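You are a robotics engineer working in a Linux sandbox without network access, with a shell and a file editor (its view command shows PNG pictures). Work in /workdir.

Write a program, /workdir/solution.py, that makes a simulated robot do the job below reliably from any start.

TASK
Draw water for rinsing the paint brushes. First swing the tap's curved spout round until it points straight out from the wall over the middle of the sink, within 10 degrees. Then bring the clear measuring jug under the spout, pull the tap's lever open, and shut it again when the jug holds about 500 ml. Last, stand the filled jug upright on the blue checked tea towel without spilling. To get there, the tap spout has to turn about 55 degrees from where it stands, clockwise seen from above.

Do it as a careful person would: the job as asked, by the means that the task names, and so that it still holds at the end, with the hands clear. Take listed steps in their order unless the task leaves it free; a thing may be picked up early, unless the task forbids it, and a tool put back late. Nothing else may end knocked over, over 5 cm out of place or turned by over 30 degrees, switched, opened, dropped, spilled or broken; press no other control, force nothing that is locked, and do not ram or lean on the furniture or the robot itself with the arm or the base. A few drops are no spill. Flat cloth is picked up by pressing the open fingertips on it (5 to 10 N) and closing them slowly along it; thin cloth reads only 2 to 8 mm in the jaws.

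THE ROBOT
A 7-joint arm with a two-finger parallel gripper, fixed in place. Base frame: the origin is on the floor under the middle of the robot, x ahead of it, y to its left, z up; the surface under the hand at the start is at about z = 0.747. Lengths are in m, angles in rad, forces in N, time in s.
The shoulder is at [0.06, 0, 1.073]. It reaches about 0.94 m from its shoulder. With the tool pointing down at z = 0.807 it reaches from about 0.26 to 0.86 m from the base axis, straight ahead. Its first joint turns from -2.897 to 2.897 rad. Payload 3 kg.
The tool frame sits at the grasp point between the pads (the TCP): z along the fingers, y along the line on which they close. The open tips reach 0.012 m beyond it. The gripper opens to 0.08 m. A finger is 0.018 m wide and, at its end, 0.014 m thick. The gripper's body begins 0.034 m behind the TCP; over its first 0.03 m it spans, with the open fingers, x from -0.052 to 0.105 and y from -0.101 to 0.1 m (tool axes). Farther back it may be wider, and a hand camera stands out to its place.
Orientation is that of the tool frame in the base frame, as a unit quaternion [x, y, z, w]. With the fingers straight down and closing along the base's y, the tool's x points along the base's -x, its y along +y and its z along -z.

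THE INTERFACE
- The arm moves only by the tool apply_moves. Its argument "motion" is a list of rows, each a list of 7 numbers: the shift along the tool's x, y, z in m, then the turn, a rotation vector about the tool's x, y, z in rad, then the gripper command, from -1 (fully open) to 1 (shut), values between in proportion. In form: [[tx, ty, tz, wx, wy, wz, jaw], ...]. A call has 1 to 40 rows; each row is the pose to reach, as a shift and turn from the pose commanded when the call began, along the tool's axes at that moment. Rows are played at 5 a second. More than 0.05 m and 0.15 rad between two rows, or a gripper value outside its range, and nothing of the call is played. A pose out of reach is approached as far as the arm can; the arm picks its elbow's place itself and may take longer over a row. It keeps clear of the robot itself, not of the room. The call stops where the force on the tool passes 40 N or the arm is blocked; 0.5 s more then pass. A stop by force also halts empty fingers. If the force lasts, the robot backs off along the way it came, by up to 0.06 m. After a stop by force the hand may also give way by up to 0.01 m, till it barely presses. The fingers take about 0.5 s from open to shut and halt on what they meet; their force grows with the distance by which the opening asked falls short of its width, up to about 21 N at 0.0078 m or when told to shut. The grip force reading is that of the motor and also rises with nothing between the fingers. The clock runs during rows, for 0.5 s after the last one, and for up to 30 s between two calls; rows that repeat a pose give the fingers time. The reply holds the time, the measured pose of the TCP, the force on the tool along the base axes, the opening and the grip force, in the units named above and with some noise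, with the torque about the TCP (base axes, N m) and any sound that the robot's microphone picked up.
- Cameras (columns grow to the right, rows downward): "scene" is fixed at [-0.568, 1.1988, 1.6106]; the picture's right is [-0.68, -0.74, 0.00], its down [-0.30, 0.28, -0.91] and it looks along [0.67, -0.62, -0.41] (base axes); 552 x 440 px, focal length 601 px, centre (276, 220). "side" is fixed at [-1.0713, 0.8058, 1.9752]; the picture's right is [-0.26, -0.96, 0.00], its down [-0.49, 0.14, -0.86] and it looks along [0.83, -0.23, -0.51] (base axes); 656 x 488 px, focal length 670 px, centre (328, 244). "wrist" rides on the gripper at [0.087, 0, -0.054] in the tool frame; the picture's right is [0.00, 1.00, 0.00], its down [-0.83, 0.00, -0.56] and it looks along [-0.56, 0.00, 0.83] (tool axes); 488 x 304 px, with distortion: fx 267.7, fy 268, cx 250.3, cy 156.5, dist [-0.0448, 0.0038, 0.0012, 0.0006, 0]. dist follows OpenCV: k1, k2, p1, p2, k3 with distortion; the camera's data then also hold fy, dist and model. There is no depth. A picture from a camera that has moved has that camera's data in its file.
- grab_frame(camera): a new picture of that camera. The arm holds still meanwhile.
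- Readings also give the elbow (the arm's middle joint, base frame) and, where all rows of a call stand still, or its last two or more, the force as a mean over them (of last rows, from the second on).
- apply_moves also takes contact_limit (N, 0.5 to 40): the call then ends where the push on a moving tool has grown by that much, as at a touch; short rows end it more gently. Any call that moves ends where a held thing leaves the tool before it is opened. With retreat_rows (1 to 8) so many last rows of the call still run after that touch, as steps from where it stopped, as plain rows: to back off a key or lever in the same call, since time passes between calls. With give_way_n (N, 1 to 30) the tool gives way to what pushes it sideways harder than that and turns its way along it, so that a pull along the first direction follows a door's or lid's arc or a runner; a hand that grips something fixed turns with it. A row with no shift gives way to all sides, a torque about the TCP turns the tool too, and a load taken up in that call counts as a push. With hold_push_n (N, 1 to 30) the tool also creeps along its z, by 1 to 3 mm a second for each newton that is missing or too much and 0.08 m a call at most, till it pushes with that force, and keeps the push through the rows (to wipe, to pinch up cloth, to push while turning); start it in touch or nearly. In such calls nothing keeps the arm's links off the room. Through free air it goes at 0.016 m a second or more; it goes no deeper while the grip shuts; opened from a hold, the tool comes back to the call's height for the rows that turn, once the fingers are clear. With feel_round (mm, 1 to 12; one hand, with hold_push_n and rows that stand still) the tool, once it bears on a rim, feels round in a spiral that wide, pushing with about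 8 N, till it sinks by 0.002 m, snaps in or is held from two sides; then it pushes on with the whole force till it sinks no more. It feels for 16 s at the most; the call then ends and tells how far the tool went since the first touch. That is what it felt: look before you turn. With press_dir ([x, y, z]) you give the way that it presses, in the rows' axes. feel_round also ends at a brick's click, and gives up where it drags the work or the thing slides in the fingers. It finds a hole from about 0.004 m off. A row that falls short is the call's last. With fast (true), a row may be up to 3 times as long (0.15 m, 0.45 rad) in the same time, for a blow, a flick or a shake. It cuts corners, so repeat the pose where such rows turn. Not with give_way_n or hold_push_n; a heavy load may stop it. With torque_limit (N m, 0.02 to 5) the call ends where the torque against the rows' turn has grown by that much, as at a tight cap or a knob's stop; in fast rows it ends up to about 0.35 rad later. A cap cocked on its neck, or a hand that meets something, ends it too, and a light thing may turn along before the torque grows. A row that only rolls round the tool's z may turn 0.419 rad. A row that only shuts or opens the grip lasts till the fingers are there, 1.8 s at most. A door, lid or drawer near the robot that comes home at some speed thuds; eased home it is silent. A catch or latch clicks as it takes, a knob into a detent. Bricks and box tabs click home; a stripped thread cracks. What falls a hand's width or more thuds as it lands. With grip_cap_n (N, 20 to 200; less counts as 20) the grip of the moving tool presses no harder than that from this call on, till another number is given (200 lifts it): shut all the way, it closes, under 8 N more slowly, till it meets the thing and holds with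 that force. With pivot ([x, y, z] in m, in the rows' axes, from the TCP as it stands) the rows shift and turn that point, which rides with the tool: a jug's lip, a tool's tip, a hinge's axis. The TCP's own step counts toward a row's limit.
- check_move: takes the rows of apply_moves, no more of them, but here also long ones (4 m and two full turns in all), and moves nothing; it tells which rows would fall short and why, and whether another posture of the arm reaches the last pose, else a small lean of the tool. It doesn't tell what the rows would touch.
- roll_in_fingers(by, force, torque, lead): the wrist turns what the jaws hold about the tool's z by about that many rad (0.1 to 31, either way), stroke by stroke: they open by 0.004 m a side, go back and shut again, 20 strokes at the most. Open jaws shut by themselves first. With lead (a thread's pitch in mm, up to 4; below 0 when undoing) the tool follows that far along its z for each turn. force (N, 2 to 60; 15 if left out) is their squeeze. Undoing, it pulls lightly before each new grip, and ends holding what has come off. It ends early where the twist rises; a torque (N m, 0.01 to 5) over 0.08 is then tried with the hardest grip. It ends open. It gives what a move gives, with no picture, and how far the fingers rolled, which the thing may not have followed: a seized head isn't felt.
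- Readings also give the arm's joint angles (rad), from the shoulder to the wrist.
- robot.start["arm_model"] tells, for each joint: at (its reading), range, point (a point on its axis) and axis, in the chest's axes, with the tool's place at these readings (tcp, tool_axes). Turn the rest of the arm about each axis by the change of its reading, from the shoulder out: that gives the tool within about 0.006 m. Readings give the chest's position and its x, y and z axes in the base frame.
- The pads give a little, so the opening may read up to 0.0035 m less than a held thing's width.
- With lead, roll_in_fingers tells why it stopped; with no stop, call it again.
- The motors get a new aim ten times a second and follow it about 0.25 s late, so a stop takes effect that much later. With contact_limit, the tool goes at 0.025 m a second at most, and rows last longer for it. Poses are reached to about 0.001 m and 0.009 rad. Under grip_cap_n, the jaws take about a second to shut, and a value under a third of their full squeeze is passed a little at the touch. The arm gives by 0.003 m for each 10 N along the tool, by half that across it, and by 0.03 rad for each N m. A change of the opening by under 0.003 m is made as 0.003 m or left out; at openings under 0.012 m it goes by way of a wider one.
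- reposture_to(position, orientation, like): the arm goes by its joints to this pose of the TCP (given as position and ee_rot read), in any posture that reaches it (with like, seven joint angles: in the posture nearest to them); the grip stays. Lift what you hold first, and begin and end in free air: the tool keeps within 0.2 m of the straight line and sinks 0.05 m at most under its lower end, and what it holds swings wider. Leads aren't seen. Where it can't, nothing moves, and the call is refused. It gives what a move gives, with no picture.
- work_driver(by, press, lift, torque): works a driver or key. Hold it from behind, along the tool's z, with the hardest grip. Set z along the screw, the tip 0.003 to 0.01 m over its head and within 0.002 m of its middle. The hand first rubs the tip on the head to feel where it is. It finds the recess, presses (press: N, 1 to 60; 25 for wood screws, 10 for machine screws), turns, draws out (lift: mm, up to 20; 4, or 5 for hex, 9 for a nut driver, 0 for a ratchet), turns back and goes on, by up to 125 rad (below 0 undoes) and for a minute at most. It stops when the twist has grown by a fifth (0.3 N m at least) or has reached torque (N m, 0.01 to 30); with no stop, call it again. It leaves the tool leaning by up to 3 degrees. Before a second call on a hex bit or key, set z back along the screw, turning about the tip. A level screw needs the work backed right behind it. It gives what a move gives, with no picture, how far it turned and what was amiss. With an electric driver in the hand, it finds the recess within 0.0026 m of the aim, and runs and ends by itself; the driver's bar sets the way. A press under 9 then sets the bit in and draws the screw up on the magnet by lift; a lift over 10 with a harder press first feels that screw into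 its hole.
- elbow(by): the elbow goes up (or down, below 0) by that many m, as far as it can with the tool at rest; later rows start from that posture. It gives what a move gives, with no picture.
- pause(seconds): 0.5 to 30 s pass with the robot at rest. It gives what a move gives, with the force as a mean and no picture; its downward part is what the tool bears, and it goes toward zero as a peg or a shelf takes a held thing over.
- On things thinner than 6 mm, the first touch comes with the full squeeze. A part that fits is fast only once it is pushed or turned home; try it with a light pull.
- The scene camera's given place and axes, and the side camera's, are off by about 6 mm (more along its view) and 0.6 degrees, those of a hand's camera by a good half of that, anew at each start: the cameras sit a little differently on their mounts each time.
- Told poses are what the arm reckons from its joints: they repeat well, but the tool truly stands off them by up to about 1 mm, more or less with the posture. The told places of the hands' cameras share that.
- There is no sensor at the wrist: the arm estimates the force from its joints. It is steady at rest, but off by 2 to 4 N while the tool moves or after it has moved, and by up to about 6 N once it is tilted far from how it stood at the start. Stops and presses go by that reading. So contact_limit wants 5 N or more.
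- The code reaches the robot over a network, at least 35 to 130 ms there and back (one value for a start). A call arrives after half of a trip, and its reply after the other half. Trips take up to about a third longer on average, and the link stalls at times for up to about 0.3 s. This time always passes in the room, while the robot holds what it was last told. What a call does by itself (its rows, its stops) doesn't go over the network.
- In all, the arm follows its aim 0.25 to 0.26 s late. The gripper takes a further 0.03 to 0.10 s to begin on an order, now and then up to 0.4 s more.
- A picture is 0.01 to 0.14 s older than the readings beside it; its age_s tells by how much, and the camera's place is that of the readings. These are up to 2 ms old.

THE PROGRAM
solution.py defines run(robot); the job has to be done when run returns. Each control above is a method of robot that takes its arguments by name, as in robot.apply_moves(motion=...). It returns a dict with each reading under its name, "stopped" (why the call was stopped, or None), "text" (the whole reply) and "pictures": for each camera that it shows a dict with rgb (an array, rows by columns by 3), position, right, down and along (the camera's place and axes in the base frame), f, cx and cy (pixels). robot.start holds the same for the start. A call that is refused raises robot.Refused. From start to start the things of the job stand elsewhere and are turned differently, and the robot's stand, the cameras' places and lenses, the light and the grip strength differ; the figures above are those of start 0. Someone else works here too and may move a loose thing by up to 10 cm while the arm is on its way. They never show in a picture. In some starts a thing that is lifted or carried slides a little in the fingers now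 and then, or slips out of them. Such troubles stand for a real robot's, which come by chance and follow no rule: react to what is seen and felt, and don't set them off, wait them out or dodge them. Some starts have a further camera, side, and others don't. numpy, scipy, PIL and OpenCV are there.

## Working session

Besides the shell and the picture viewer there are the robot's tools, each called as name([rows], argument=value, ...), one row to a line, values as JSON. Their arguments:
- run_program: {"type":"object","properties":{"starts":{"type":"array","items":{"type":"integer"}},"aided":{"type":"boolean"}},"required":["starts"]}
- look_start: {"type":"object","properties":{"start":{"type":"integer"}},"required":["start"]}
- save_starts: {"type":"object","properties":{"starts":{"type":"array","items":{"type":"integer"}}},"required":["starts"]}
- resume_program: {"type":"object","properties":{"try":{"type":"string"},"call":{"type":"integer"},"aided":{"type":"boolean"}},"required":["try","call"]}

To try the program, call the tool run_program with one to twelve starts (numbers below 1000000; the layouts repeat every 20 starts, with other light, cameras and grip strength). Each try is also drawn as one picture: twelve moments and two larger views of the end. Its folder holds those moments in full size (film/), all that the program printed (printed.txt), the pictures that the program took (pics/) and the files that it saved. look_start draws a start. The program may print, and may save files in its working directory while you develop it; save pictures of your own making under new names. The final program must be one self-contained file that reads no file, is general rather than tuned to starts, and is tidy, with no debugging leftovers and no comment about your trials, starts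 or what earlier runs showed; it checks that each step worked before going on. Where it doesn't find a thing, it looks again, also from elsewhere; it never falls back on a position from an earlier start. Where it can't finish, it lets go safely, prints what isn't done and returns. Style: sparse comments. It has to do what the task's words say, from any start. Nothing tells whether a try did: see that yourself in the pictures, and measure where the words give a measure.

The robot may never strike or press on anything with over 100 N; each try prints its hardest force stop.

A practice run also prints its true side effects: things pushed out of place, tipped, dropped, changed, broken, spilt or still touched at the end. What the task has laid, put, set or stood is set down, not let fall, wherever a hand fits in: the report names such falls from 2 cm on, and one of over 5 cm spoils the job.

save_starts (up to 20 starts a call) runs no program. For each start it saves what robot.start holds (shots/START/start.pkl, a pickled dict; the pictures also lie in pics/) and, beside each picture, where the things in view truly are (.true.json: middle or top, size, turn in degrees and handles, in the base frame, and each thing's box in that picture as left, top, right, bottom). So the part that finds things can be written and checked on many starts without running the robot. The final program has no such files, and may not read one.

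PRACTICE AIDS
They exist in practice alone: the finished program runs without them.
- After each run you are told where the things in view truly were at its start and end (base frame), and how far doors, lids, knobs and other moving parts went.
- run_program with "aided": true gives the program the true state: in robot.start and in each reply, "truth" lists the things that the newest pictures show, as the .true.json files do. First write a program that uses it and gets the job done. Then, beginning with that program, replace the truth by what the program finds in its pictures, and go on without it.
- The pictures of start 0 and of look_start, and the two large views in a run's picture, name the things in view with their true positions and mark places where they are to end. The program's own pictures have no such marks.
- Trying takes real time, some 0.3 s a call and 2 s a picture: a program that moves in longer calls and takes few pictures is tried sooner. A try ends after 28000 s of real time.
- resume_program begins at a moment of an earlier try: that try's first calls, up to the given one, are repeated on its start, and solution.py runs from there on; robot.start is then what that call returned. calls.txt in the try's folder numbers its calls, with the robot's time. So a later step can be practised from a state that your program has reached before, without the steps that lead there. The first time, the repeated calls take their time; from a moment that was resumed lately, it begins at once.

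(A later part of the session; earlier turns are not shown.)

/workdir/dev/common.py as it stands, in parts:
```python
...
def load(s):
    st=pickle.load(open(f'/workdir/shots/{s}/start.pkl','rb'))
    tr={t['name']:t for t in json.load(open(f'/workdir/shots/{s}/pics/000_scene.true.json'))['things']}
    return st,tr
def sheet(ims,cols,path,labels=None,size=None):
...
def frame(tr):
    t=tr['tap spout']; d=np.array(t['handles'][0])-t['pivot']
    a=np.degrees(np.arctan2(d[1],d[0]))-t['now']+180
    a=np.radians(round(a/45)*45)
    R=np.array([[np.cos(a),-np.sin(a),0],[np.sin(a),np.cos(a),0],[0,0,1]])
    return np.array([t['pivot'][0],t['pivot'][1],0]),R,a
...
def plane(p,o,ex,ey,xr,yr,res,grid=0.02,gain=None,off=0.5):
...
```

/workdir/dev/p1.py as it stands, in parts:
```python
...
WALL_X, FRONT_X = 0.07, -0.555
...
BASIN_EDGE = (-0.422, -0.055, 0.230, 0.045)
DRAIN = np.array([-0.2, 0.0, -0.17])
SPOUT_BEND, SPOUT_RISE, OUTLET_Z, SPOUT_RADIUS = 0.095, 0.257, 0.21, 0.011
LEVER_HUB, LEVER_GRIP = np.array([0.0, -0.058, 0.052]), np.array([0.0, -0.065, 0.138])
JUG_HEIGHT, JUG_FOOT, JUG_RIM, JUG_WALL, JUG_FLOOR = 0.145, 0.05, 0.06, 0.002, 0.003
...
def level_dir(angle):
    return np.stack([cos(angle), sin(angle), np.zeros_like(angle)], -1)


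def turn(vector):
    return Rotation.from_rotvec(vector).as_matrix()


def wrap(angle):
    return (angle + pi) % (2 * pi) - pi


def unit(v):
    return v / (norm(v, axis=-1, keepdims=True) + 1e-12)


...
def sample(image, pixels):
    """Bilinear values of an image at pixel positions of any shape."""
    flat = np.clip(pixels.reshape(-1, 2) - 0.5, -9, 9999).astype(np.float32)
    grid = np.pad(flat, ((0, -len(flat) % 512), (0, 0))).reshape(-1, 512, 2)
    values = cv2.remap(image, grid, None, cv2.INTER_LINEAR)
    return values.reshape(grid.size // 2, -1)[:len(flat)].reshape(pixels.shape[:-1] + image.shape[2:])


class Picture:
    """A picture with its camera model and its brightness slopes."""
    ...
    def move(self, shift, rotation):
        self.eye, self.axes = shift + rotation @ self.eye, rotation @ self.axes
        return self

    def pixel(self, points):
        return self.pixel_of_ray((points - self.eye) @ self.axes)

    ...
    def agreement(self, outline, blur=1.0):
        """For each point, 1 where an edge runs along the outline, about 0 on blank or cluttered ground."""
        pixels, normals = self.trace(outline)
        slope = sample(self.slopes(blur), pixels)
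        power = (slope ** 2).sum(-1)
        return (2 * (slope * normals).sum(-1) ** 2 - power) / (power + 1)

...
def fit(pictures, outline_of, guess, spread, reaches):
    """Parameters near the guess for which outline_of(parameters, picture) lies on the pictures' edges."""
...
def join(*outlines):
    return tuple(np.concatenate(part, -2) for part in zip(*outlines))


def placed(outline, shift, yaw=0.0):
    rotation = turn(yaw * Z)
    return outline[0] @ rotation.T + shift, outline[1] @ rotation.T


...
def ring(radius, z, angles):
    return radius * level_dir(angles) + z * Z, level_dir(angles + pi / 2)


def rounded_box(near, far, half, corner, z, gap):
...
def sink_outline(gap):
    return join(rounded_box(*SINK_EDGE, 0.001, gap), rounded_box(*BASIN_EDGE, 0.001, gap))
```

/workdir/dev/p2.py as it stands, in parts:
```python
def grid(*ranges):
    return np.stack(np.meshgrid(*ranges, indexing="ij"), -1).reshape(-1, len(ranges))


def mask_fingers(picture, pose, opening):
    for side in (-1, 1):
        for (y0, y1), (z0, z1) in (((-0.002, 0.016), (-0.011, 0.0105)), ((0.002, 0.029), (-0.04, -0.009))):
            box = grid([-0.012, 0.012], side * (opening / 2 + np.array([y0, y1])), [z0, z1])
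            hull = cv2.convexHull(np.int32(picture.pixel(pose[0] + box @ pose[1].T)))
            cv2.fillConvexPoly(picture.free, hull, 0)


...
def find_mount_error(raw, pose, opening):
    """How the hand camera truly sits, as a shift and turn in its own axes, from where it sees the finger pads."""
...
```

```bash
cd /workdir/dev; cat > p1b.py <<'E'


def tube(line, eye, radius, radius_y=None):
    """Both silhouettes of a tube along a polyline; with radius_y it is oval and lies in the x-z plane."""
    points, tangents = (line[1:] + line[:-1]) / 2, unit(np.diff(line, axis=0))
    out = unit(np.cross(tangents, points - eye))
    half = np.array([radius, radius_y or radius, radius])
    out = half * unit(half * out)
    return join((points + out, tangents), (points - out, tangents))


def spout_point(swing, bend):
    """A point on the spout's middle line; bend runs from 0 above the outlet to pi at the riser."""
    return (SPOUT_BEND * (1 + cos(bend)))[..., None] * level_dir(pi + swing) \
        + (SPOUT_RISE + SPOUT_BEND * sin(bend))[..., None] * Z


def spout_line(swing):
    arc = spout_point(swing, np.linspace(0, pi, 26))
    return np.vstack([np.linspace(arc[0] + (OUTLET_Z - SPOUT_RISE) * Z, arc[0], 5)[:-1], arc,
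                      np.linspace(arc[-1], 0.1 * Z, 14)[1:]])


def lever_line(tilt):
    rod = np.linspace(0.25, 1.25, 12)[:, None] * (LEVER_GRIP - LEVER_HUB)
    return LEVER_HUB + rod @ turn(-tilt * Y).T


def jug_radius(z):
    return JUG_FOOT + (JUG_RIM - JUG_FOOT) * z / JUG_HEIGHT


def jug_sides(feet, eye, count):
    offset = eye - feet
    bearing = np.arctan2(offset[..., 1:2], offset[..., :1])
    spread = np.arccos(np.minimum(1, jug_radius(offset[..., 2:]) / (norm(offset[..., :2], axis=-1, keepdims=True) + 1e-9)))
    z = np.tile(np.linspace(0.015, JUG_HEIGHT - 0.01, count), 2)
    out = level_dir(bearing + spread * np.repeat([1, -1], count))
    return (feet[..., None, :] + jug_radius(z)[:, None] * out + z[:, None] * Z,
            Z + (JUG_RIM - JUG_FOOT) / JUG_HEIGHT * out)


def jug_rim(count, lip=1.0):
    angles = np.linspace(0, 2 * pi, count + 1) + [[0], [0.01]]
    points = (JUG_RIM - 0.0005 + lip * 0.0095 * np.exp(-((angles - pi) / 0.42) ** 2))[..., None] * level_dir(angles)
    return points[0, 1:] + JUG_HEIGHT * Z, unit(points[1, 1:] - points[0, 1:])


def jug_body(feet, eye, yaw=None, count=36):
    """Rim, foot and sides of upright jugs standing at feet; the lip only if yaw is known."""
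    rim = jug_rim(count, 0.0) if yaw is None else placed(jug_rim(count), 0, yaw)
    points, tangents = join(rim, ring(JUG_FOOT - 0.001, 0.002, np.linspace(0, 2 * pi, count * 2 // 3, False)))
    points = points + feet[..., None, :]
    return join((points, np.broadcast_to(tangents, points.shape)), jug_sides(feet, eye, count // 3))


def jug_handle(foot, yaw, eye):
    knots = np.array(HANDLE)
    share = np.linspace(0, len(knots) - 1, 22)
    line = np.stack([np.interp(share, range(len(knots)), knots[:, 0]), 0 * share,
                     np.interp(share, range(len(knots)), knots[:, 1])], -1)
    return placed(tube(line, (eye - foot) @ turn(yaw * Z), 0.0048, 0.01), foot, yaw)
E
sed -i 's/^PAD_SIDE.*/&\nHANDLE = ((0.062, 0.128), (0.08, 0.129), (0.092, 0.123), (0.098, 0.108), (0.098, 0.085), (0.097, 0.06), (0.095, 0.035))/' p1.py
cat > dv.py <<'E'
from common import *
exec(''.join(open(f).read() for f in ['p1.py','p1b.py','p2.py']))
def shots(n):
    d=sorted(glob.glob(f'../runs/{n:03d}_*'))[0]; return pickle.load(open(d+'/shots.pkl','rb'))
def things(p): return {t['name']:t for t in p['truth']}
def pose_of(p): return np.array(p['tcp']),Rotation.from_quat(p['rot']).as_matrix()
def bench_pic(p,err,o,R,opening=.08):
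    P=Picture(p); P.axes=P.axes@err[1].T; P.eye=P.eye-P.axes@err[0]; mask_fingers(P,pose_of(p),opening)
    return P.move(-R.T@(o+.91*Z),R.T)
def true_jug(p,o,R):
    J=things(p)['measuring jug']; y=radians(J['yaw']); c=np.array(J['centre'])-.0175*level_dir(y); c[2]=J['foot_top_z'][0]
    return (c-o-.91*Z)@R, y-np.arctan2(R[1,0],R[0,0])
def draw(P,outs,z=3,box=None,gain=1.4):
    im=cv2.resize(np.clip(P.rgb*gain*(.7+.3*P.free[...,None]),0,255).astype(np.uint8),None,fx=z,fy=z,interpolation=cv2.INTER_CUBIC)
    allq=[]
    for o in outs:
        for q in P.pixel(o[0]).reshape(-1,2)*z: allq.append(q); cv2.circle(im,(int(q[0]*8-4),int(q[1]*8-4)),10,(255,0,0),-1,cv2.LINE_AA,3)
    if box:
        q=np.array(allq); lo=np.maximum(q.min(0)-box,0).astype(int); hi=(q.max(0)+box).astype(int); im=im[lo[1]:hi[1],lo[0]:hi[0]]
    return np.ascontiguousarray(im[::-1,::-1])
E
cat > t3.py <<'E'
from dv import *
st,tr=load(6); o,R,a=frame(tr); S=shots(3); err=find_mount_error(S[0],pose_of(S[0]),.08); print(err[0])
ims=[]
for k in (3,4,5,6,7,9):
    P=bench_pic(S[k],err,o,R); c,y=true_jug(S[k],o,R)
    ims.append(draw(P,[jug_body(c,P.eye,y),jug_handle(c,y,P.eye)],4,25))
for k in (1,2):
    P=bench_pic(S[k],err,o,R); ims.append(draw(P,[tube(spout_line(radians(55)),P.eye,SPOUT_RADIUS),tube(lever_line(0),P.eye,.005)],4,25))
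sheet(ims,4,'t.png',None,(500,560))
E
python3 t3.py
```

```text
[0.0015 0.0008 0.004 ]
```

View /workdir/dev/t.png

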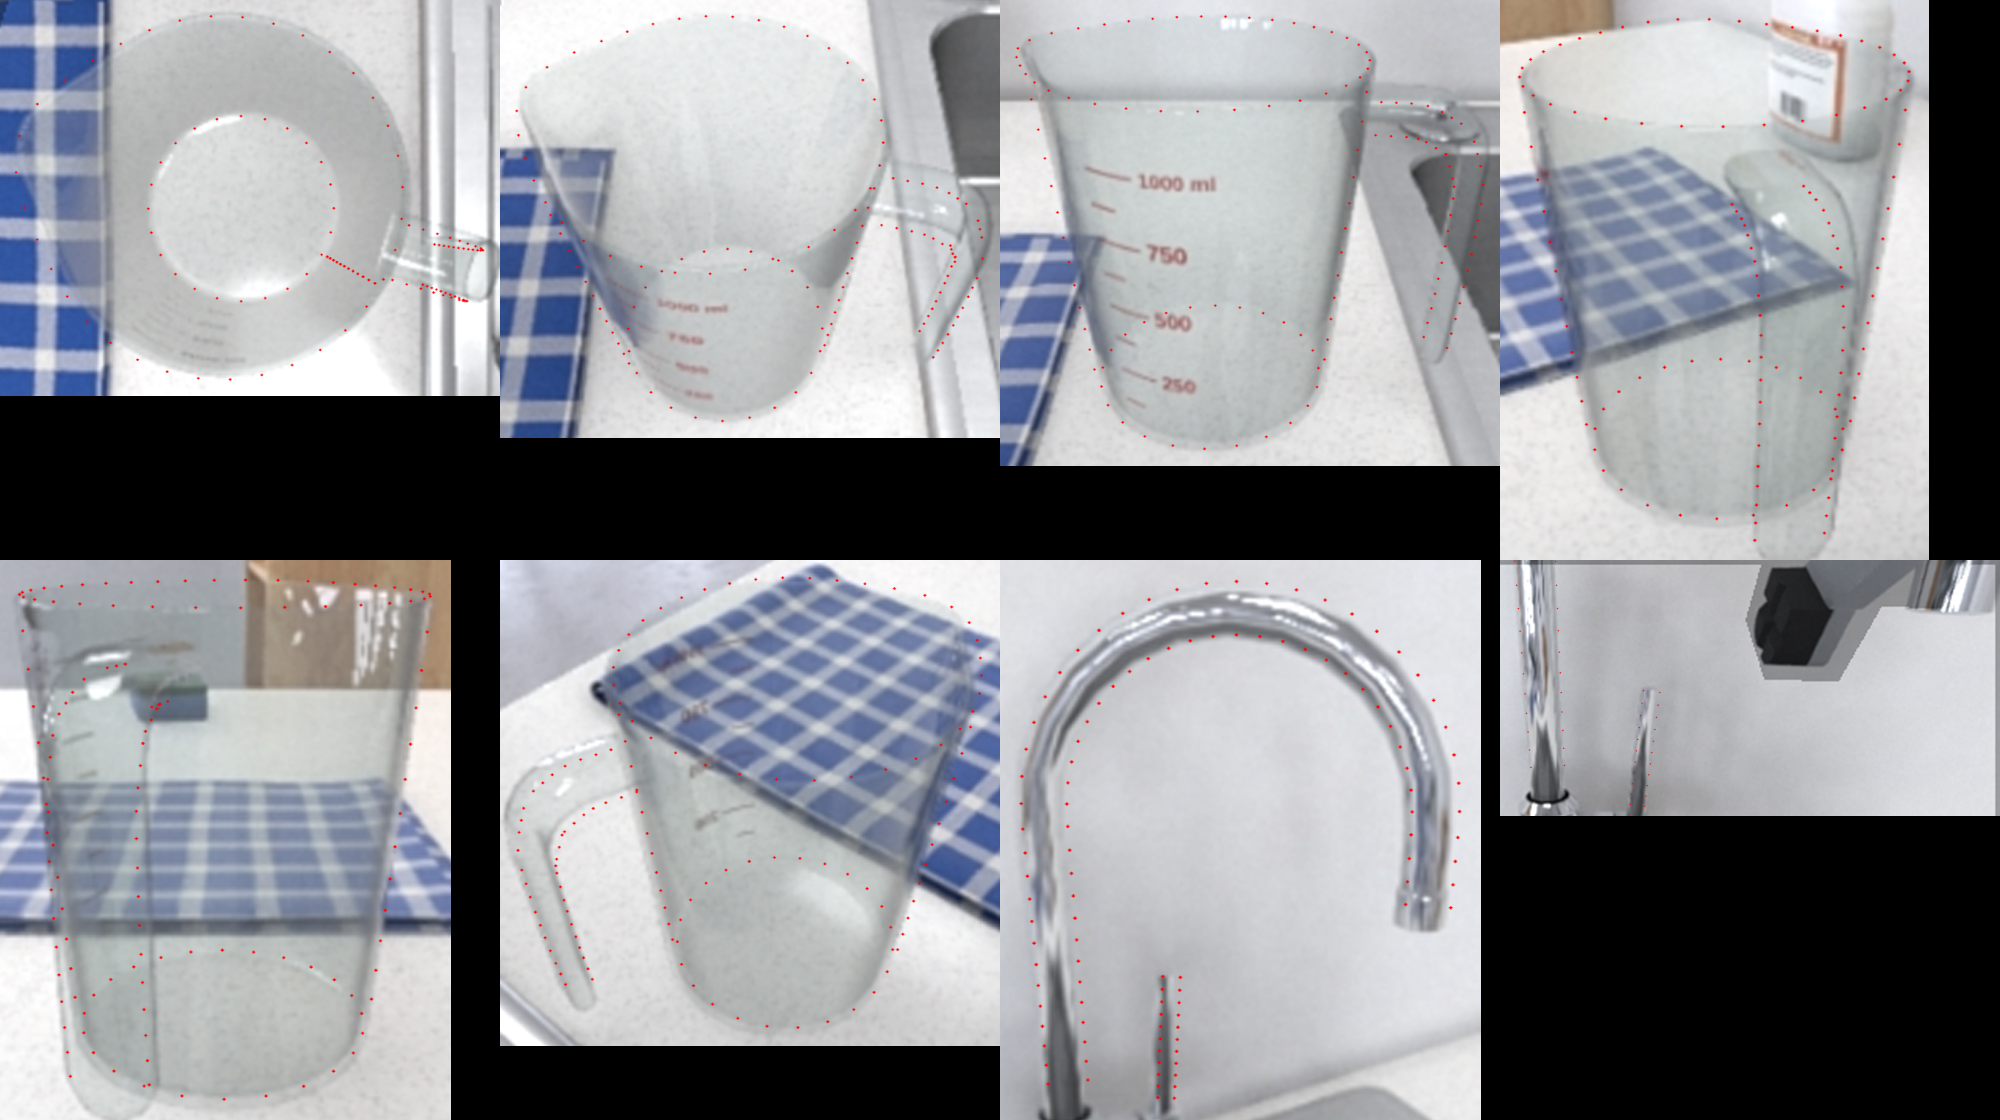

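```bash
cd /workdir/dev; sed -i 's/^HANDLE = .*/HANDLE = ((0.062, 0.131), (0.08, 0.131), (0.093, 0.125), (0.0995, 0.11), (0.0995, 0.085), (0.0985, 0.06), (0.0965, 0.035))/' p1.py
cat > p3.py <<'E'


def spout_match(pictures, swing, blur=0.8):
    """How well the free part of the spout shows at this swing: edges on both flanks, none just outside."""
    line = spout_line(swing)[:22]
    return np.mean([picture.agreement(tube(line, picture.eye, SPOUT_RADIUS - 0.001), blur).mean()
                    - 0.5 * picture.agreement(tube(line, picture.eye, SPOUT_RADIUS + 0.006), blur).mean()
                    for picture in pictures])


def find_swing(pictures):
    """The spout's angle from straight out, counter-clockwise, or None."""
    swings = radians(np.arange(-100, 100, 0.5))
    scores = [spout_match(pictures, swing) for swing in swings]
    return swings[np.argmax(scores)] if max(scores) > 0.15 else None


def tipped_about_pads(outline, picture, tip):
    """The outline as a camera would see it that is tipped by a little, yet sees the pads where it did."""
    pads = picture.eye + picture.axes @ PADS_IN_CAMERA
    rotation = turn(picture.axes @ [*tip, 0])
    return (outline[0] - pads) @ rotation.T + pads, outline[1] @ rotation.T


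def fit_bench(pictures, swing=None):
    """Corrections to the bench frame (shift, yaw) and the camera (tip), and how well the sink then matches."""
    sink = sink_outline(0.015)
    drain = placed(ring(DRAIN_RADIUS, 0, np.linspace(0, 2 * pi, 24, False)), DRAIN)

    def outline_of(p, picture):
        parts = [sink, drain]
        if swing is not None:
            parts.append(tube(spout_line(p[6]), picture.eye, SPOUT_RADIUS - 0.001))
        return tipped_about_pads(placed(join(*parts), p[:3], p[3]), picture, p[4:6])

    start = np.array([0, 0, 0, 0, 0, 0, swing or 0])
    if swing is None:
        steps = np.arange(-0.045, 0.046, 0.005)
        shifts, best = grid(steps, steps, [0]), -9
        for yaw in radians(np.arange(-4, 4.1, 1)):
            points, tangents = placed(sink, 0, yaw)
            scores = sum(picture.agreement((points + shifts[:, None], tangents), 1.5).mean(1) for picture in pictures)
            if scores.max() > best:
                best, start[:3], start[3] = scores.max(), shifts[scores.argmax()], yaw
    spread = np.array([0.01, 0.01, 0.003, 0.02, 0.001, 0.001, 0.05])
    found = fit(pictures, outline_of, start, spread, (5, 3, 2) if swing is None else (2.5, 2))
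    match = np.mean([picture.agreement(outline_of(found, picture)).mean() for picture in pictures])
    return found[:3], found[3], found[4:6], match


def in_basin(points):
    near, far, half, _ = BASIN_EDGE
    return np.minimum(np.minimum(points[..., 0] - near, far - points[..., 0]), half - np.abs(points[..., 1]))


def standing_places(xs, ys):
    """Places in that range where the jug can stand, on the worktop or on the basin's floor."""
    feet = grid(xs, ys, [0.0])
    inside = in_basin(feet)
    feet[inside > 0, 2] = DRAIN[2]
    return feet[((inside > JUG_FOOT - 0.005) | (inside < 0)) & (feet[:, 0] < WALL_X - JUG_FOOT) & (feet[:, 0] > FRONT_X)]


def find_jug(pictures, near=None, radius=0.13, z=None):
    """The jug's foot and how well it matches, round a place or anywhere on the bench."""
    if near is None:
        step, feet = 0.006, standing_places(np.arange(FRONT_X, WALL_X, 0.006), np.arange(-0.9, 0.9, 0.006))
    else:
        step = 0.003
        feet = standing_places(*(c + np.arange(-radius, radius + 1e-6, step) for c in near[:2]))
    if z is not None:
        feet[:, 2] = z
    if not len(feet):
        return None, 0.0
    rough = np.concatenate([sum(picture.agreement(jug_body(part, picture.eye, count=24), 1.4).mean(1) for picture in pictures)
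                            for part in np.array_split(feet, len(feet) // 3000 + 1)])
    best = (None, -1.0)
    for _ in range(6):
        steps = np.linspace(-step, step, 7)
        close = feet[rough.argmax()] + grid(steps, steps, [-0.003, 0, 0.003, 0.006])
        scores = np.mean([picture.agreement(jug_body(close, picture.eye, count=48)).mean(1) for picture in pictures], 0)
        best = max(best, (close[scores.argmax()], scores.max()), key=lambda item: item[1])
        rough[norm(feet - feet[rough.argmax()], axis=1) < 0.015] = -9
    return best


def find_handle(pictures, foot):
    """The direction of the jug's handle, from the handle itself, the lip and the red scale."""
    yaws = radians(np.arange(0, 360, 2.0))
    scores = np.zeros(len(yaws))
    marks = grid(radians(np.arange(-86, -70, 2.0)), [0.0355, 0.0665, 0.094, 0.12])
    marks = jug_radius(marks[:, 1:]) * level_dir(marks[:, 0]) + marks[:, 1:] * Z
    for picture in pictures:
        red = cv2.GaussianBlur((picture.rgb[..., 0] - picture.rgb[..., 1]) / (picture.grey + 20), (0, 0), 1)
        red = np.clip((red - cv2.blur(red, (15, 15))) / 0.06, 0, 1) * picture.free
        for k, yaw in enumerate(yaws):
            scores[k] += picture.agreement(jug_handle(foot, yaw, picture.eye)).mean()
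            scores[k] += 2 * picture.agreement(placed(jug_rim(90), foot, yaw)).mean()
            scores[k] += 0.5 * sample(red, picture.pixel(foot + marks @ turn(yaw * Z).T)).mean()
    return yaws[scores.argmax()]


def fit_jug(pictures, foot, yaw):
    return fit(pictures, lambda p, picture: jug_body(p, picture.eye, yaw, 72), foot, np.full(3, 0.003), (3, 2))


def find_towel(picture):
    """The point that lies deepest in the towel as seen, and its distance from the towel's edge."""
    cell = 0.004
    xs, ys = np.arange(FRONT_X - 0.02, WALL_X, cell), np.arange(-1.1, 1.1, cell)
    ground = grid(xs, ys, [0.004]).reshape(len(xs), len(ys), 3)
    pixels = picture.pixel(ground)
    rgb = sample(picture.rgb, pixels) / np.median(picture.rgb / (picture.grey[..., None] + 1), (0, 1))
    blue = np.uint8((rgb[..., 2] > 1.35 * rgb[..., 0] + 4) & (rgb[..., 2] > 1.12 * rgb[..., 1]) & (sample(picture.free, pixels) > 0.9))
    blue = cv2.morphologyEx(cv2.morphologyEx(blue, cv2.MORPH_OPEN, np.ones((2, 2))), cv2.MORPH_CLOSE, np.ones((9, 9)))
    depth = cell * cv2.distanceTransform(np.pad(blue, 1), cv2.DIST_L2, 5)[1:-1, 1:-1]
    return ground[depth >= depth.max() - 0.012].mean(0), depth.max()


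def find_bottle(pictures):
    """Where the spray bottle stands, from the space that shows orange in two pictures, or None."""
    space = grid(np.arange(FRONT_X, WALL_X, 0.008), np.arange(-1.0, 1.0, 0.008), np.arange(0.02, 0.27, 0.008))
    space = space[in_basin(space) < -0.03]
    votes = 0
    for picture in pictures:
        red, green, blue = np.moveaxis(picture.rgb, 2, 0)
        orange = cv2.dilate(np.float32((red > 1.55 * green) & (red > 2.3 * blue) & (red > 60)), np.ones((3, 3)))
        votes = votes + (sample(orange * picture.free, picture.pixel(space)) > 0.5)
    hits = space[votes >= 2]
    return np.median(hits, 0) * [1, 1, 0] if len(hits) >= 5 else None


def volume_at(level):
    """Millilitres in the jug when the water stands this high above its foot."""
    low, high = jug_radius(JUG_FLOOR) - JUG_WALL, jug_radius(level) - JUG_WALL
    return 1e6 * pi / 3 * (level - JUG_FLOOR) * (low * low + low * high + high * high)
E
sed -i 's/^DRAIN = .*/DRAIN, DRAIN_RADIUS = np.array([-0.2, 0.0, -0.17]), 0.029/; s/^PAD_SIDE.*/&\nCAMERA_AT, CAMERA_DIP = np.array([0.087, 0.0, -0.054]), radians(55.8)\nPADS_IN_CAMERA = np.array([0.0, 0.03, 0.096])/' p1.py
cat > p4.py <<'E'


# ---------------------------------------------------------------- the arm

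# Hand, camera, sensor box, flange grip and wrist as boxes in the tool frame (low and high corner).
HAND_BOXES = np.array([[[-0.03, -0.102, -0.10], [0.03, 0.102, -0.034]], [[0.0, -0.02, -0.085], [0.106, 0.02, -0.036]],
                       [[-0.054, -0.022, -0.085], [0.0, 0.022, -0.036]], [[-0.09, -0.03, -0.16], [0.0, 0.03, -0.10]],
                       [[-0.047, -0.047, -0.30], [0.047, 0.047, -0.10]]])
FINGERS_DOWN = np.diag([-1.0, 1.0, -1.0])
WIDE = 0.08


class Unfinished(Exception):
    """The job cannot go on."""


def hand(heading, lean=0.0):
    """The tool's rotation with its camera looking toward heading and its fingers leaning that way."""
    return turn(heading * Z) @ turn(-lean * Y) @ FINGERS_DOWN


def viewpoint(target, heading, dip, distance):
    """The pose from which the hand camera looks at target; heading and dip are in degrees."""
    heading, dip = radians(heading), radians(dip)
    rotation = hand(heading, CAMERA_DIP - dip)
    return target - distance * (cos(dip) * level_dir(heading) - sin(dip) * Z) - rotation @ CAMERA_AT, rotation


def shifted(pose, shift):
    return pose[0] + shift, pose[1]


def backed(pose, distance):
    return shifted(pose, -distance * pose[1][:, 2])


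def between(start, end, step, sweep=0.12):
    """Poses from start to end that set off and arrive gently."""
    rotation = Rotation.from_matrix(end[1] @ start[1].T).as_rotvec()
    count = int(1.25 * max(norm(end[0] - start[0]) / step, norm(rotation) / sweep)) + 1
    speed = np.minimum(1, 5 / count * np.minimum(np.arange(count) + 0.5, count - 0.5 - np.arange(count)))
    return [(start[0] + share * (end[0] - start[0]), turn(share * rotation) @ start[1])
            for share in np.cumsum(speed) / speed.sum()]


def through(poses, step, sweep=0.12):
    return [pose for start, end in zip(poses, poses[1:]) for pose in between(start, end, step, sweep)]


class Room:
    """What the hand has to keep clear of: wall, worktop, basin, and named things made of balls."""

    def __init__(self):
        self.things = {}
        self.put("basin", rounded_box(*BASIN_EDGE, 0, 0.015)[0], 0.002)

    def put(self, name, centres, radius):
        self.things[name] = np.column_stack([centres, np.full(len(centres), radius)])

    def put_spout(self, *swings):
        self.put("spout", np.vstack([spout_line(swing) for swing in swings] + [lever_line(0)]), SPOUT_RADIUS)

    def put_jug(self, foot):
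        around = np.linspace(0, 2 * pi, 24, False)
        self.put("jug", foot + np.vstack([ring(r, z, around)[0] for r, z in ((0.06, 0.143), (0.1, 0.12), (0.1, 0.06))]), 0.002)

    def clearance(self, pose, opening=WIDE, ignore=()):
        half = opening / 2 + 0.022
        boxes = np.vstack([HAND_BOXES, [[[-0.01, -half, -0.034], [0.01, half, 0.01]]]])
        balls = np.vstack([balls for name, balls in self.things.items() if name not in ignore])
        local = ((balls[:, :3] - pose[0]) @ pose[1])[:, None]
        gaps = norm(np.maximum(0, np.maximum(boxes[:, 0] - local, local - boxes[:, 1])), axis=2) - balls[:, 3:]
        corners = pose[0] + (boxes[:, :1] + CORNERS * (boxes[:, 1:] - boxes[:, :1])).reshape(-1, 3) @ pose[1].T
        ground = np.maximum(corners[:, 2], np.minimum(in_basin(corners), corners[:, 2] - DRAIN[2]))
        return min(gaps.min(), ground.min(), WALL_X - corners[:, 0].max())


CORNERS = grid([0, 1], [0, 1], [0, 1])


class Arm:
    """The robot, driven in a work frame: the base frame at first, later the bench frame."""

    def __init__(self, robot):
        self.robot, self.reading = robot, robot.start
        self.origin, self.basis = np.zeros(3), np.eye(3)
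        self.mount = np.zeros(3), np.eye(3)
        self.jaw = WIDE
        self.aim = self.measured()
        model, chest = robot.start["arm_model"], np.array(robot.start["chest axes"]).T
        self.zero, (self.low, self.high) = np.array(model["at"]), np.array(model["range"]).T
        self.axes = unit(np.array(model["axis"]) @ chest.T)
        self.points = np.array(model["point"] + [model["tcp"]]) @ chest.T + robot.start["chest position"]
        self.tool = Rotation.from_matrix(chest @ np.array(model["tool_axes"]).T).as_matrix()

    def measured(self):
        return np.array(self.reading["position"], float), Rotation.from_quat(self.reading["ee_rot"]).as_matrix()

    def to_base(self, pose):
        return self.origin + self.basis @ pose[0], self.basis @ pose[1]

    def to_work(self, pose):
        return (pose[0] - self.origin) @ self.basis, self.basis.T @ pose[1]

    @property
    def pose(self):
        return self.to_work(self.aim)

    @property
    def shoulder(self):
        return (self.points[1] - self.origin) @ self.basis

    @property
    def opening(self):
        return self.reading["opening"]

    @property
    def clock(self):
        return self.reading["clock"]

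    def forward(self, joints):
        """The tool's pose and the Jacobian in the base frame."""
        rotation, shift, axes, points = np.eye(3), np.zeros(3), [], []
        for axis, point, joint in zip(self.axes, self.points, turn(self.axes * (joints - self.zero)[:, None])):
            axes.append(rotation @ axis)
            points.append(rotation @ point + shift)
            shift, rotation = shift + rotation @ (point - joint @ point), rotation @ joint
        position = rotation @ self.points[7] + shift
        return (position, rotation @ self.tool), np.hstack([np.cross(axes, position - points), 0.3 * np.array(axes)]).T

    def posture(self, pose):
        """Joint angles for a pose with the elbow up and room to spare in every joint, or None."""
        position, rotation = self.to_base(pose)
        bearing = np.arctan2(*(position - self.points[1])[1::-1])
        roll = wrap(bearing - np.arctan2(-rotation[0, 1], rotation[1, 1]) + 0.8) - 0.8
        low, high = self.low + 0.08, self.high - 0.08
        low[3] = 0.62  # short of full stretch
        joints = np.clip([bearing, 0, 0, 1.8, 0, 1.3, roll], low, high)
        for _ in range(30):
            (now, facing), jacobian = self.forward(joints)
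            miss = np.r_[position - now, 0.3 * Rotation.from_matrix(rotation @ facing.T).as_rotvec()]
            if norm(miss) < 5e-4:
                return joints
            jacobian[:, 2] = 0
            step = jacobian.T @ np.linalg.solve(jacobian @ jacobian.T + 1e-4 * np.eye(6), miss)
            joints = np.clip(joints + step * min(1, 0.4 / np.abs(step).max()), low, high)
        return None

    def picture(self, raw):
        picture = Picture(raw)
        if "dist" in raw and norm(picture.eye - self.aim[0]) < 0.2:
            picture.axes = picture.axes @ self.mount[1].T
            picture.eye = picture.eye - picture.axes @ self.mount[0]
            mask_fingers(picture, self.measured(), self.opening)
        return picture.move(-self.origin @ self.basis, self.basis.T)

    def snapshot(self, camera="wrist"):
        return self.robot.grab_frame(camera=camera)["pictures"][camera]

    def look(self, camera="wrist"):
        return self.picture(self.snapshot(camera))

    def arrived(self, goal):
        """Whether the last call ran to its goal; if not, the robot now aims where it stands."""
        position, rotation = self.measured()
        there = (not self.reading["stopped"] and "out of reach" not in self.reading["text"]
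                 and norm(position - goal[0]) < 0.012 and norm(Rotation.from_matrix(rotation.T @ goal[1]).as_rotvec()) < 0.1)
        self.aim = goal if there else (position, rotation)
        return there

    def follow(self, poses, jaw=None, **options):
        self.jaw = self.jaw if jaw is None else jaw
        for first in range(0, len(poses), 40):
            goals = [self.to_base(pose) for pose in poses[first:first + 40]]
            position, rotation = self.aim
            rows = [np.r_[(p - position) @ rotation, Rotation.from_matrix(rotation.T @ r).as_rotvec(),
                          1 - 2 * self.jaw / WIDE].tolist() for p, r in goals]
            self.reading = self.robot.apply_moves(motion=rows, **options)
            if not self.arrived(goals[-1]):
                return False
        return True

    def move(self, *poses, step=0.04, sweep=0.12, jaw=None, **options):
        return self.follow(through([self.pose, *poses], step, sweep), jaw, **options)

    def set_jaw(self, opening, rows=3):
        self.follow([self.pose] * rows, opening)

    def wait(self, seconds):
        self.reading = self.robot.pause(seconds=float(np.clip(seconds, 0.5, 30)))

    def swing_to(self, pose, joints):
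        position, rotation = goal = self.to_base(pose)
        try:
            self.reading = self.robot.reposture_to(position=position.tolist(), like=joints.tolist(),
                                                   orientation=Rotation.from_matrix(rotation).as_quat().tolist())
        except self.robot.Refused:
            return self.move(pose)
        return self.arrived(goal)

    def travel(self, pose, room, ignore=()):
        """Go to a pose by the joints, by way of a place in the open if the direct way is too tight."""
        goal = self.posture(pose)
        if goal is None:
            return False
        here, joints = self.pose, np.array(self.reading["joint angles"])

        def room_on(*postures):
            return min(room.clearance(self.to_work(self.forward(a + share * (b - a))[0]), self.jaw, ignore)
                       for a, b in zip(postures, postures[1:]) for share in np.linspace(0, 1, 16)[1:])

        need = min(0.03, 0.8 * room.clearance(here, self.jaw, ignore), 0.8 * room.clearance(pose, self.jaw, ignore))
        best = room_on(joints, goal), []
        for back, up, stops in DETOURS:
            if best[0] >= need:
                break
            vias = [shifted(stop, [-back, 0, up]) for stop in (here, pose)][stops]
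            postures = [self.posture(via) for via in vias]
            if all(posture is not None for posture in postures):
                best = max(best, (room_on(joints, *postures, goal), list(zip(vias, postures))), key=lambda item: item[0])
        return best[0] > min(need, 0.004) and all(self.swing_to(*stop) for stop in best[1] + [(pose, goal)])


DETOURS = [(back, up, stops) for stops in (slice(0, 1), slice(1, 2), slice(0, 2))
           for back, up in ((0.07, 0.05), (0.0, 0.1), (0.12, 0.0), (0.14, 0.12), (0.05, 0.2))]
E
sed -i "s/\['p1.py','p1b.py','p2.py'\]/['p1.py','p1b.py','p2.py','p3.py','p4.py']/" dv.py
cat > t4.py <<'E'
from dv import *
import time
st,tr=load(8); o,R,a=frame(tr); S=shots(6); err=find_mount_error(S[0],pose_of(S[0]),.08); print(err[0])
off=np.array([.02,-.015,0]); R2=R@turn(.03*Z)
pics=[bench_pic(p,err,o+off,R2) for p in S[:3]]
t0=time.time(); sh,yw,tip,m=fit_bench(pics); o2=o+off+R2@sh; R2=R2@turn(yw*Z); print((o2-o)@R,np.degrees(yw+.03),np.degrees(tip),m,time.time()-t0)
pics=[bench_pic(p,err,o2,R2) for p in S[:3]]
sw=find_swing(pics); print(np.degrees(sw),spout_match(pics,sw),time.time()-t0)
sh,yw2,tip,m=fit_bench(pics,sw); print((o2+R2@sh-o)@R,np.degrees(yw+yw2+.03),np.degrees(tip),m,time.time()-t0)
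for k in (4,5,6,7,8):
    P=bench_pic(S[k],err,o,R); c,y=true_jug(S[k],o,R); t0=time.time()
    f,m=find_jug([P]); t1=time.time(); yy=find_handle([P],f); f2=fit_jug([P],f,yy); print(S[k]['tag'],(f-c)*1e3,m,np.degrees(wrap(yy-y)),(f2-c)*1e3,'%.1f %.1f'%(t1-t0,time.time()-t1),find_towel(P))
print(find_bottle([bench_pic(S[k],err,o,R) for k in (2,5,6)]))
E
python3 t4.py
```

```text
[ 0.0018  0.0001 -0.0014]
[ 0.002  -0.0384  0.0005] 0.21891395269498398 [0.2384 0.0518] 0.3698093638278272 0.4130110740661621
14.999999999999998 0.17733663178625983 0.8335704803466797
[ 0.0024 -0.0397  0.001 ] 0.10747843990613762 [0.2837 0.0793] 0.30684600435376513 0.916534423828125
swung [-2.5988 -1.4017  0.    ] 0.7460628898772436 -0.9999999999999378 [-0.4736 -0.6292 -1.291 ] 0.2 0.1 (array([-0.253, -0.002,  0.004]), np.float32(0.0))
survey1 [-2.5988 -1.4017  0.    ] 0.5963766095640866 1.0000000000000395 [ 1.1027 -1.8158 -2.3536] 0.3 0.1 (array([-0.349,  0.552,  0.004]), np.float32(0.116000004))
survey2 [ 3.4012 -1.4017 -3.    ] 0.5490618967836146 5.000000000000096 [ 3.3755 -1.5633 -3.0043] 0.3 0.1 (array([-0.3317,  0.5564,  0.004 ]), np.float32(0.116000004))
close [ 5.4012 -1.4017 -3.    ] 0.6264622430049347 -0.9999999999999378 [ 4.6263 -1.7745 -3.7157] 0.3 0.1 (array([-0.3139,  0.5553,  0.004 ]), np.float32(0.116000004))
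pre jug [ 7.4012 -1.4017 -3.    ] 0.7131703966786017 -0.9999999999999378 [ 4.9129 -1.8107 -1.6064] 0.3 0.1 (array([-0.253, -0.002,  0.004]), np.float32(0.0))
[-0.083  0.6    0.   ]
```

```bash
cd /workdir/dev; ls; cat p1.py
```

```text
a.py
b.py
c.py
clr.py
common.py
dv.py
e1.py
e2.py
e3.py
e4.py
e5.py
kin.py
lib0.py
lib1.py
p1.py
p1b.py
p2.py
p3.py
p4.py
pr.sh
sc.png
sd.png
sh.py
t.png
t1.py
t2.py
t3.py
t4.py
wr.png
"""Draw about 500 ml of water into the measuring jug and stand the jug on the tea towel.

Planning is done in the bench frame: origin on the worktop under the tap's axis,
x toward the wall, y to the left, z up. A pose is a pair (position, rotation matrix).
"""
import cv2
import numpy as np
from numpy import cos, pi, radians, sin
from numpy.linalg import norm
from scipy.optimize import least_squares
from scipy.spatial.transform import Rotation

X, Y, Z = np.eye(3)

# Shapes of the fittings, the jug and the hand, in metres.
WORKTOP_HEIGHT = 0.91
WALL_X, FRONT_X = 0.07, -0.555
SINK_EDGE = (-0.462, 0.047, 0.268, 0.015)  # near x, far x, half width, corner radius
BASIN_EDGE = (-0.422, -0.055, 0.230, 0.045)
DRAIN, DRAIN_RADIUS = np.array([-0.2, 0.0, -0.17]), 0.029
SPOUT_BEND, SPOUT_RISE, OUTLET_Z, SPOUT_RADIUS = 0.095, 0.257, 0.21, 0.011
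LEVER_HUB, LEVER_GRIP = np.array([0.0, -0.058, 0.052]), np.array([0.0, -0.065, 0.138])
JUG_HEIGHT, JUG_FOOT, JUG_RIM, JUG_WALL, JUG_FLOOR = 0.145, 0.05, 0.06, 0.002, 0.003
PAD_SIDE, PAD_THICK, PAD_TIP, PAD_ROOT = 0.009, 0.009, 0.0088, -0.009
CAMERA_AT, CAMERA_DIP = np.array([0.087, 0.0, -0.054]), radians(55.8)
PADS_IN_CAMERA = np.array([0.0, 0.03, 0.096])
HANDLE = ((0.062, 0.131), (0.08, 0.131), (0.093, 0.125), (0.0995, 0.11), (0.0995, 0.085), (0.0985, 0.06), (0.0965, 0.035))


def level_dir(angle):
    return np.stack([cos(angle), sin(angle), np.zeros_like(angle)], -1)


def turn(vector):
    return Rotation.from_rotvec(vector).as_matrix()


def wrap(angle):
    return (angle + pi) % (2 * pi) - pi


def unit(v):
    return v / (norm(v, axis=-1, keepdims=True) + 1e-12)


# ---------------------------------------------------------------- pictures

def sample(image, pixels):
    """Bilinear values of an image at pixel positions of any shape."""
    flat = np.clip(pixels.reshape(-1, 2) - 0.5, -9, 9999).astype(np.float32)
    grid = np.pad(flat, ((0, -len(flat) % 512), (0, 0))).reshape(-1, 512, 2)
    values = cv2.remap(image, grid, None, cv2.INTER_LINEAR)
    return values.reshape(grid.size // 2, -1)[:len(flat)].reshape(pixels.shape[:-1] + image.shape[2:])


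class Picture:
    """A picture with its camera model and its brightness slopes."""

    def __init__(self, raw):
        self.rgb = np.asarray(raw["rgb"], np.float32)
        self.eye = np.array(raw["position"], float)
        self.axes = Rotation.from_matrix(np.array([raw["right"], raw["down"], raw["along"]]).T).as_matrix()
        self.focal = np.array([raw["f"], raw.get("fy", raw["f"])])
        self.centre = np.array([raw["cx"], raw["cy"]])
        self.lens = raw.get("dist", np.zeros(5))
        self.free = np.zeros(self.rgb.shape[:2], np.float32)
        self.free[3:-3, 3:-3] = 1
        self.grey = self.rgb.mean(2)
        self._slopes = {}

    def move(self, shift, rotation):
        self.eye, self.axes = shift + rotation @ self.eye, rotation @ self.axes
        return self

    def pixel(self, points):
        return self.pixel_of_ray((points - self.eye) @ self.axes)

    def pixel_of_ray(self, ray):
        depth = np.maximum(ray[..., 2], 1e-3)
        x, y = np.clip(ray[..., 0] / depth, -2, 2), np.clip(ray[..., 1] / depth, -2, 2)
        k1, k2, p1, p2, k3 = self.lens
        r2 = x * x + y * y
        gain = 1 + r2 * (k1 + r2 * (k2 + r2 * k3)) + 1e3 * (ray[..., 2] < 1e-3)
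        flat = np.stack([x * gain + 2 * p1 * x * y + p2 * (r2 + 2 * x * x),
                         y * gain + 2 * p2 * x * y + p1 * (r2 + 2 * y * y)], -1)
        return self.centre + self.focal * flat

    def slopes(self, blur):
        """The brightness gradient in units of the picture's own grain."""
        if blur not in self._slopes:
            smooth = cv2.GaussianBlur(self.grey, (0, 0), blur)
            slope = np.dstack(np.gradient(smooth)[::-1])
            grain = 2.5 * np.percentile(norm(slope, axis=2), 30) + 0.15
            self._slopes[blur] = (slope / grain * self.free[..., None]).astype(np.float32)
        return self._slopes[blur]

    def trace(self, outline):
        """Pixels and unit normals of an outline, given as points and tangents."""
        points, tangents = outline
        pixels = self.pixel(points)
        along = unit(self.pixel(points + 1e-3 * tangents) - pixels)
        return pixels, along[..., ::-1] * [1, -1]

    def agreement(self, outline, blur=1.0):
        """For each point, 1 where an edge runs along the outline, about 0 on blank or cluttered ground."""
        pixels, normals = self.trace(outline)
        slope = sample(self.slopes(blur), pixels)
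        power = (slope ** 2).sum(-1)
        return (2 * (slope * normals).sum(-1) ** 2 - power) / (power + 1)

    def snap(self, outline, reach):
        """The nearest clear edge across each outline point: pixels, normals and weights."""
        pixels, normals = self.trace(outline)
        steps = np.arange(-reach, reach + 0.01, 0.25)
        slope = sample(self.slopes(0.8), pixels[:, None] + steps[:, None] * normals[:, None])
        across = np.abs((slope * normals[:, None]).sum(-1))
        clean = np.maximum(0, 2 * across ** 2 - (slope ** 2).sum(-1))
        best = np.argmax(clean ** 0.25 * np.exp(-0.5 * (steps / reach) ** 2), 1)
        rows = np.arange(len(best))
        weight = clean[rows, best] / ((slope[rows, best] ** 2).sum(-1) + 1) * (np.abs(steps[best]) < reach)
        return pixels + steps[best, None] * normals, normals, weight


def fit(pictures, outline_of, guess, spread, reaches):
    """Parameters near the guess for which outline_of(parameters, picture) lies on the pictures' edges."""
    guess = params = np.array(guess, float)
    for reach in reaches:
        edges = [picture.snap(outline_of(params, picture), reach) for picture in pictures]

        def misfit(p):
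            gaps = [((picture.pixel(outline_of(p, picture)[0]) - pixels) * normals).sum(1) * weight
                    for picture, (pixels, normals, weight) in zip(pictures, edges)]
            return np.concatenate(gaps + [(p - guess) / spread])

        params = least_squares(misfit, params, x_scale=spread, loss="cauchy", f_scale=reach / 3, max_nfev=12).x
    return params


# ---------------------------------------------------------------- outlines

def join(*outlines):
    return tuple(np.concatenate(part, -2) for part in zip(*outlines))


def placed(outline, shift, yaw=0.0):
    rotation = turn(yaw * Z)
    return outline[0] @ rotation.T + shift, outline[1] @ rotation.T


def segment(start, end, count):
    start, end = np.array(start, float), np.array(end, float)
    share = (np.arange(count)[:, None] + 0.5) / count
    return start + share * (end - start), np.tile(unit(end - start), (count, 1))


def ring(radius, z, angles):
    return radius * level_dir(angles) + z * Z, level_dir(angles + pi / 2)


def rounded_box(near, far, half, corner, z, gap):
    corners = [(far, half), (near, half), (near, -half), (far, -half)]
    parts = []
    for k, (a, b) in enumerate(zip(corners, corners[1:] + corners[:1])):
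        a, b = np.array([*a, z]), np.array([*b, z])
        along = unit(b - a)
        parts.append(segment(a + corner * along, b - corner * along, int(norm(b - a) / gap)))
        middle = a + corner * (along + np.cross(Z, along))
        parts.append(placed(ring(corner, 0, pi / 2 * (k + np.array([0.25, 0.75]))), middle))
    return join(*parts)


def sink_outline(gap):
    return join(rounded_box(*SINK_EDGE, 0.001, gap), rounded_box(*BASIN_EDGE, 0.001, gap))
```

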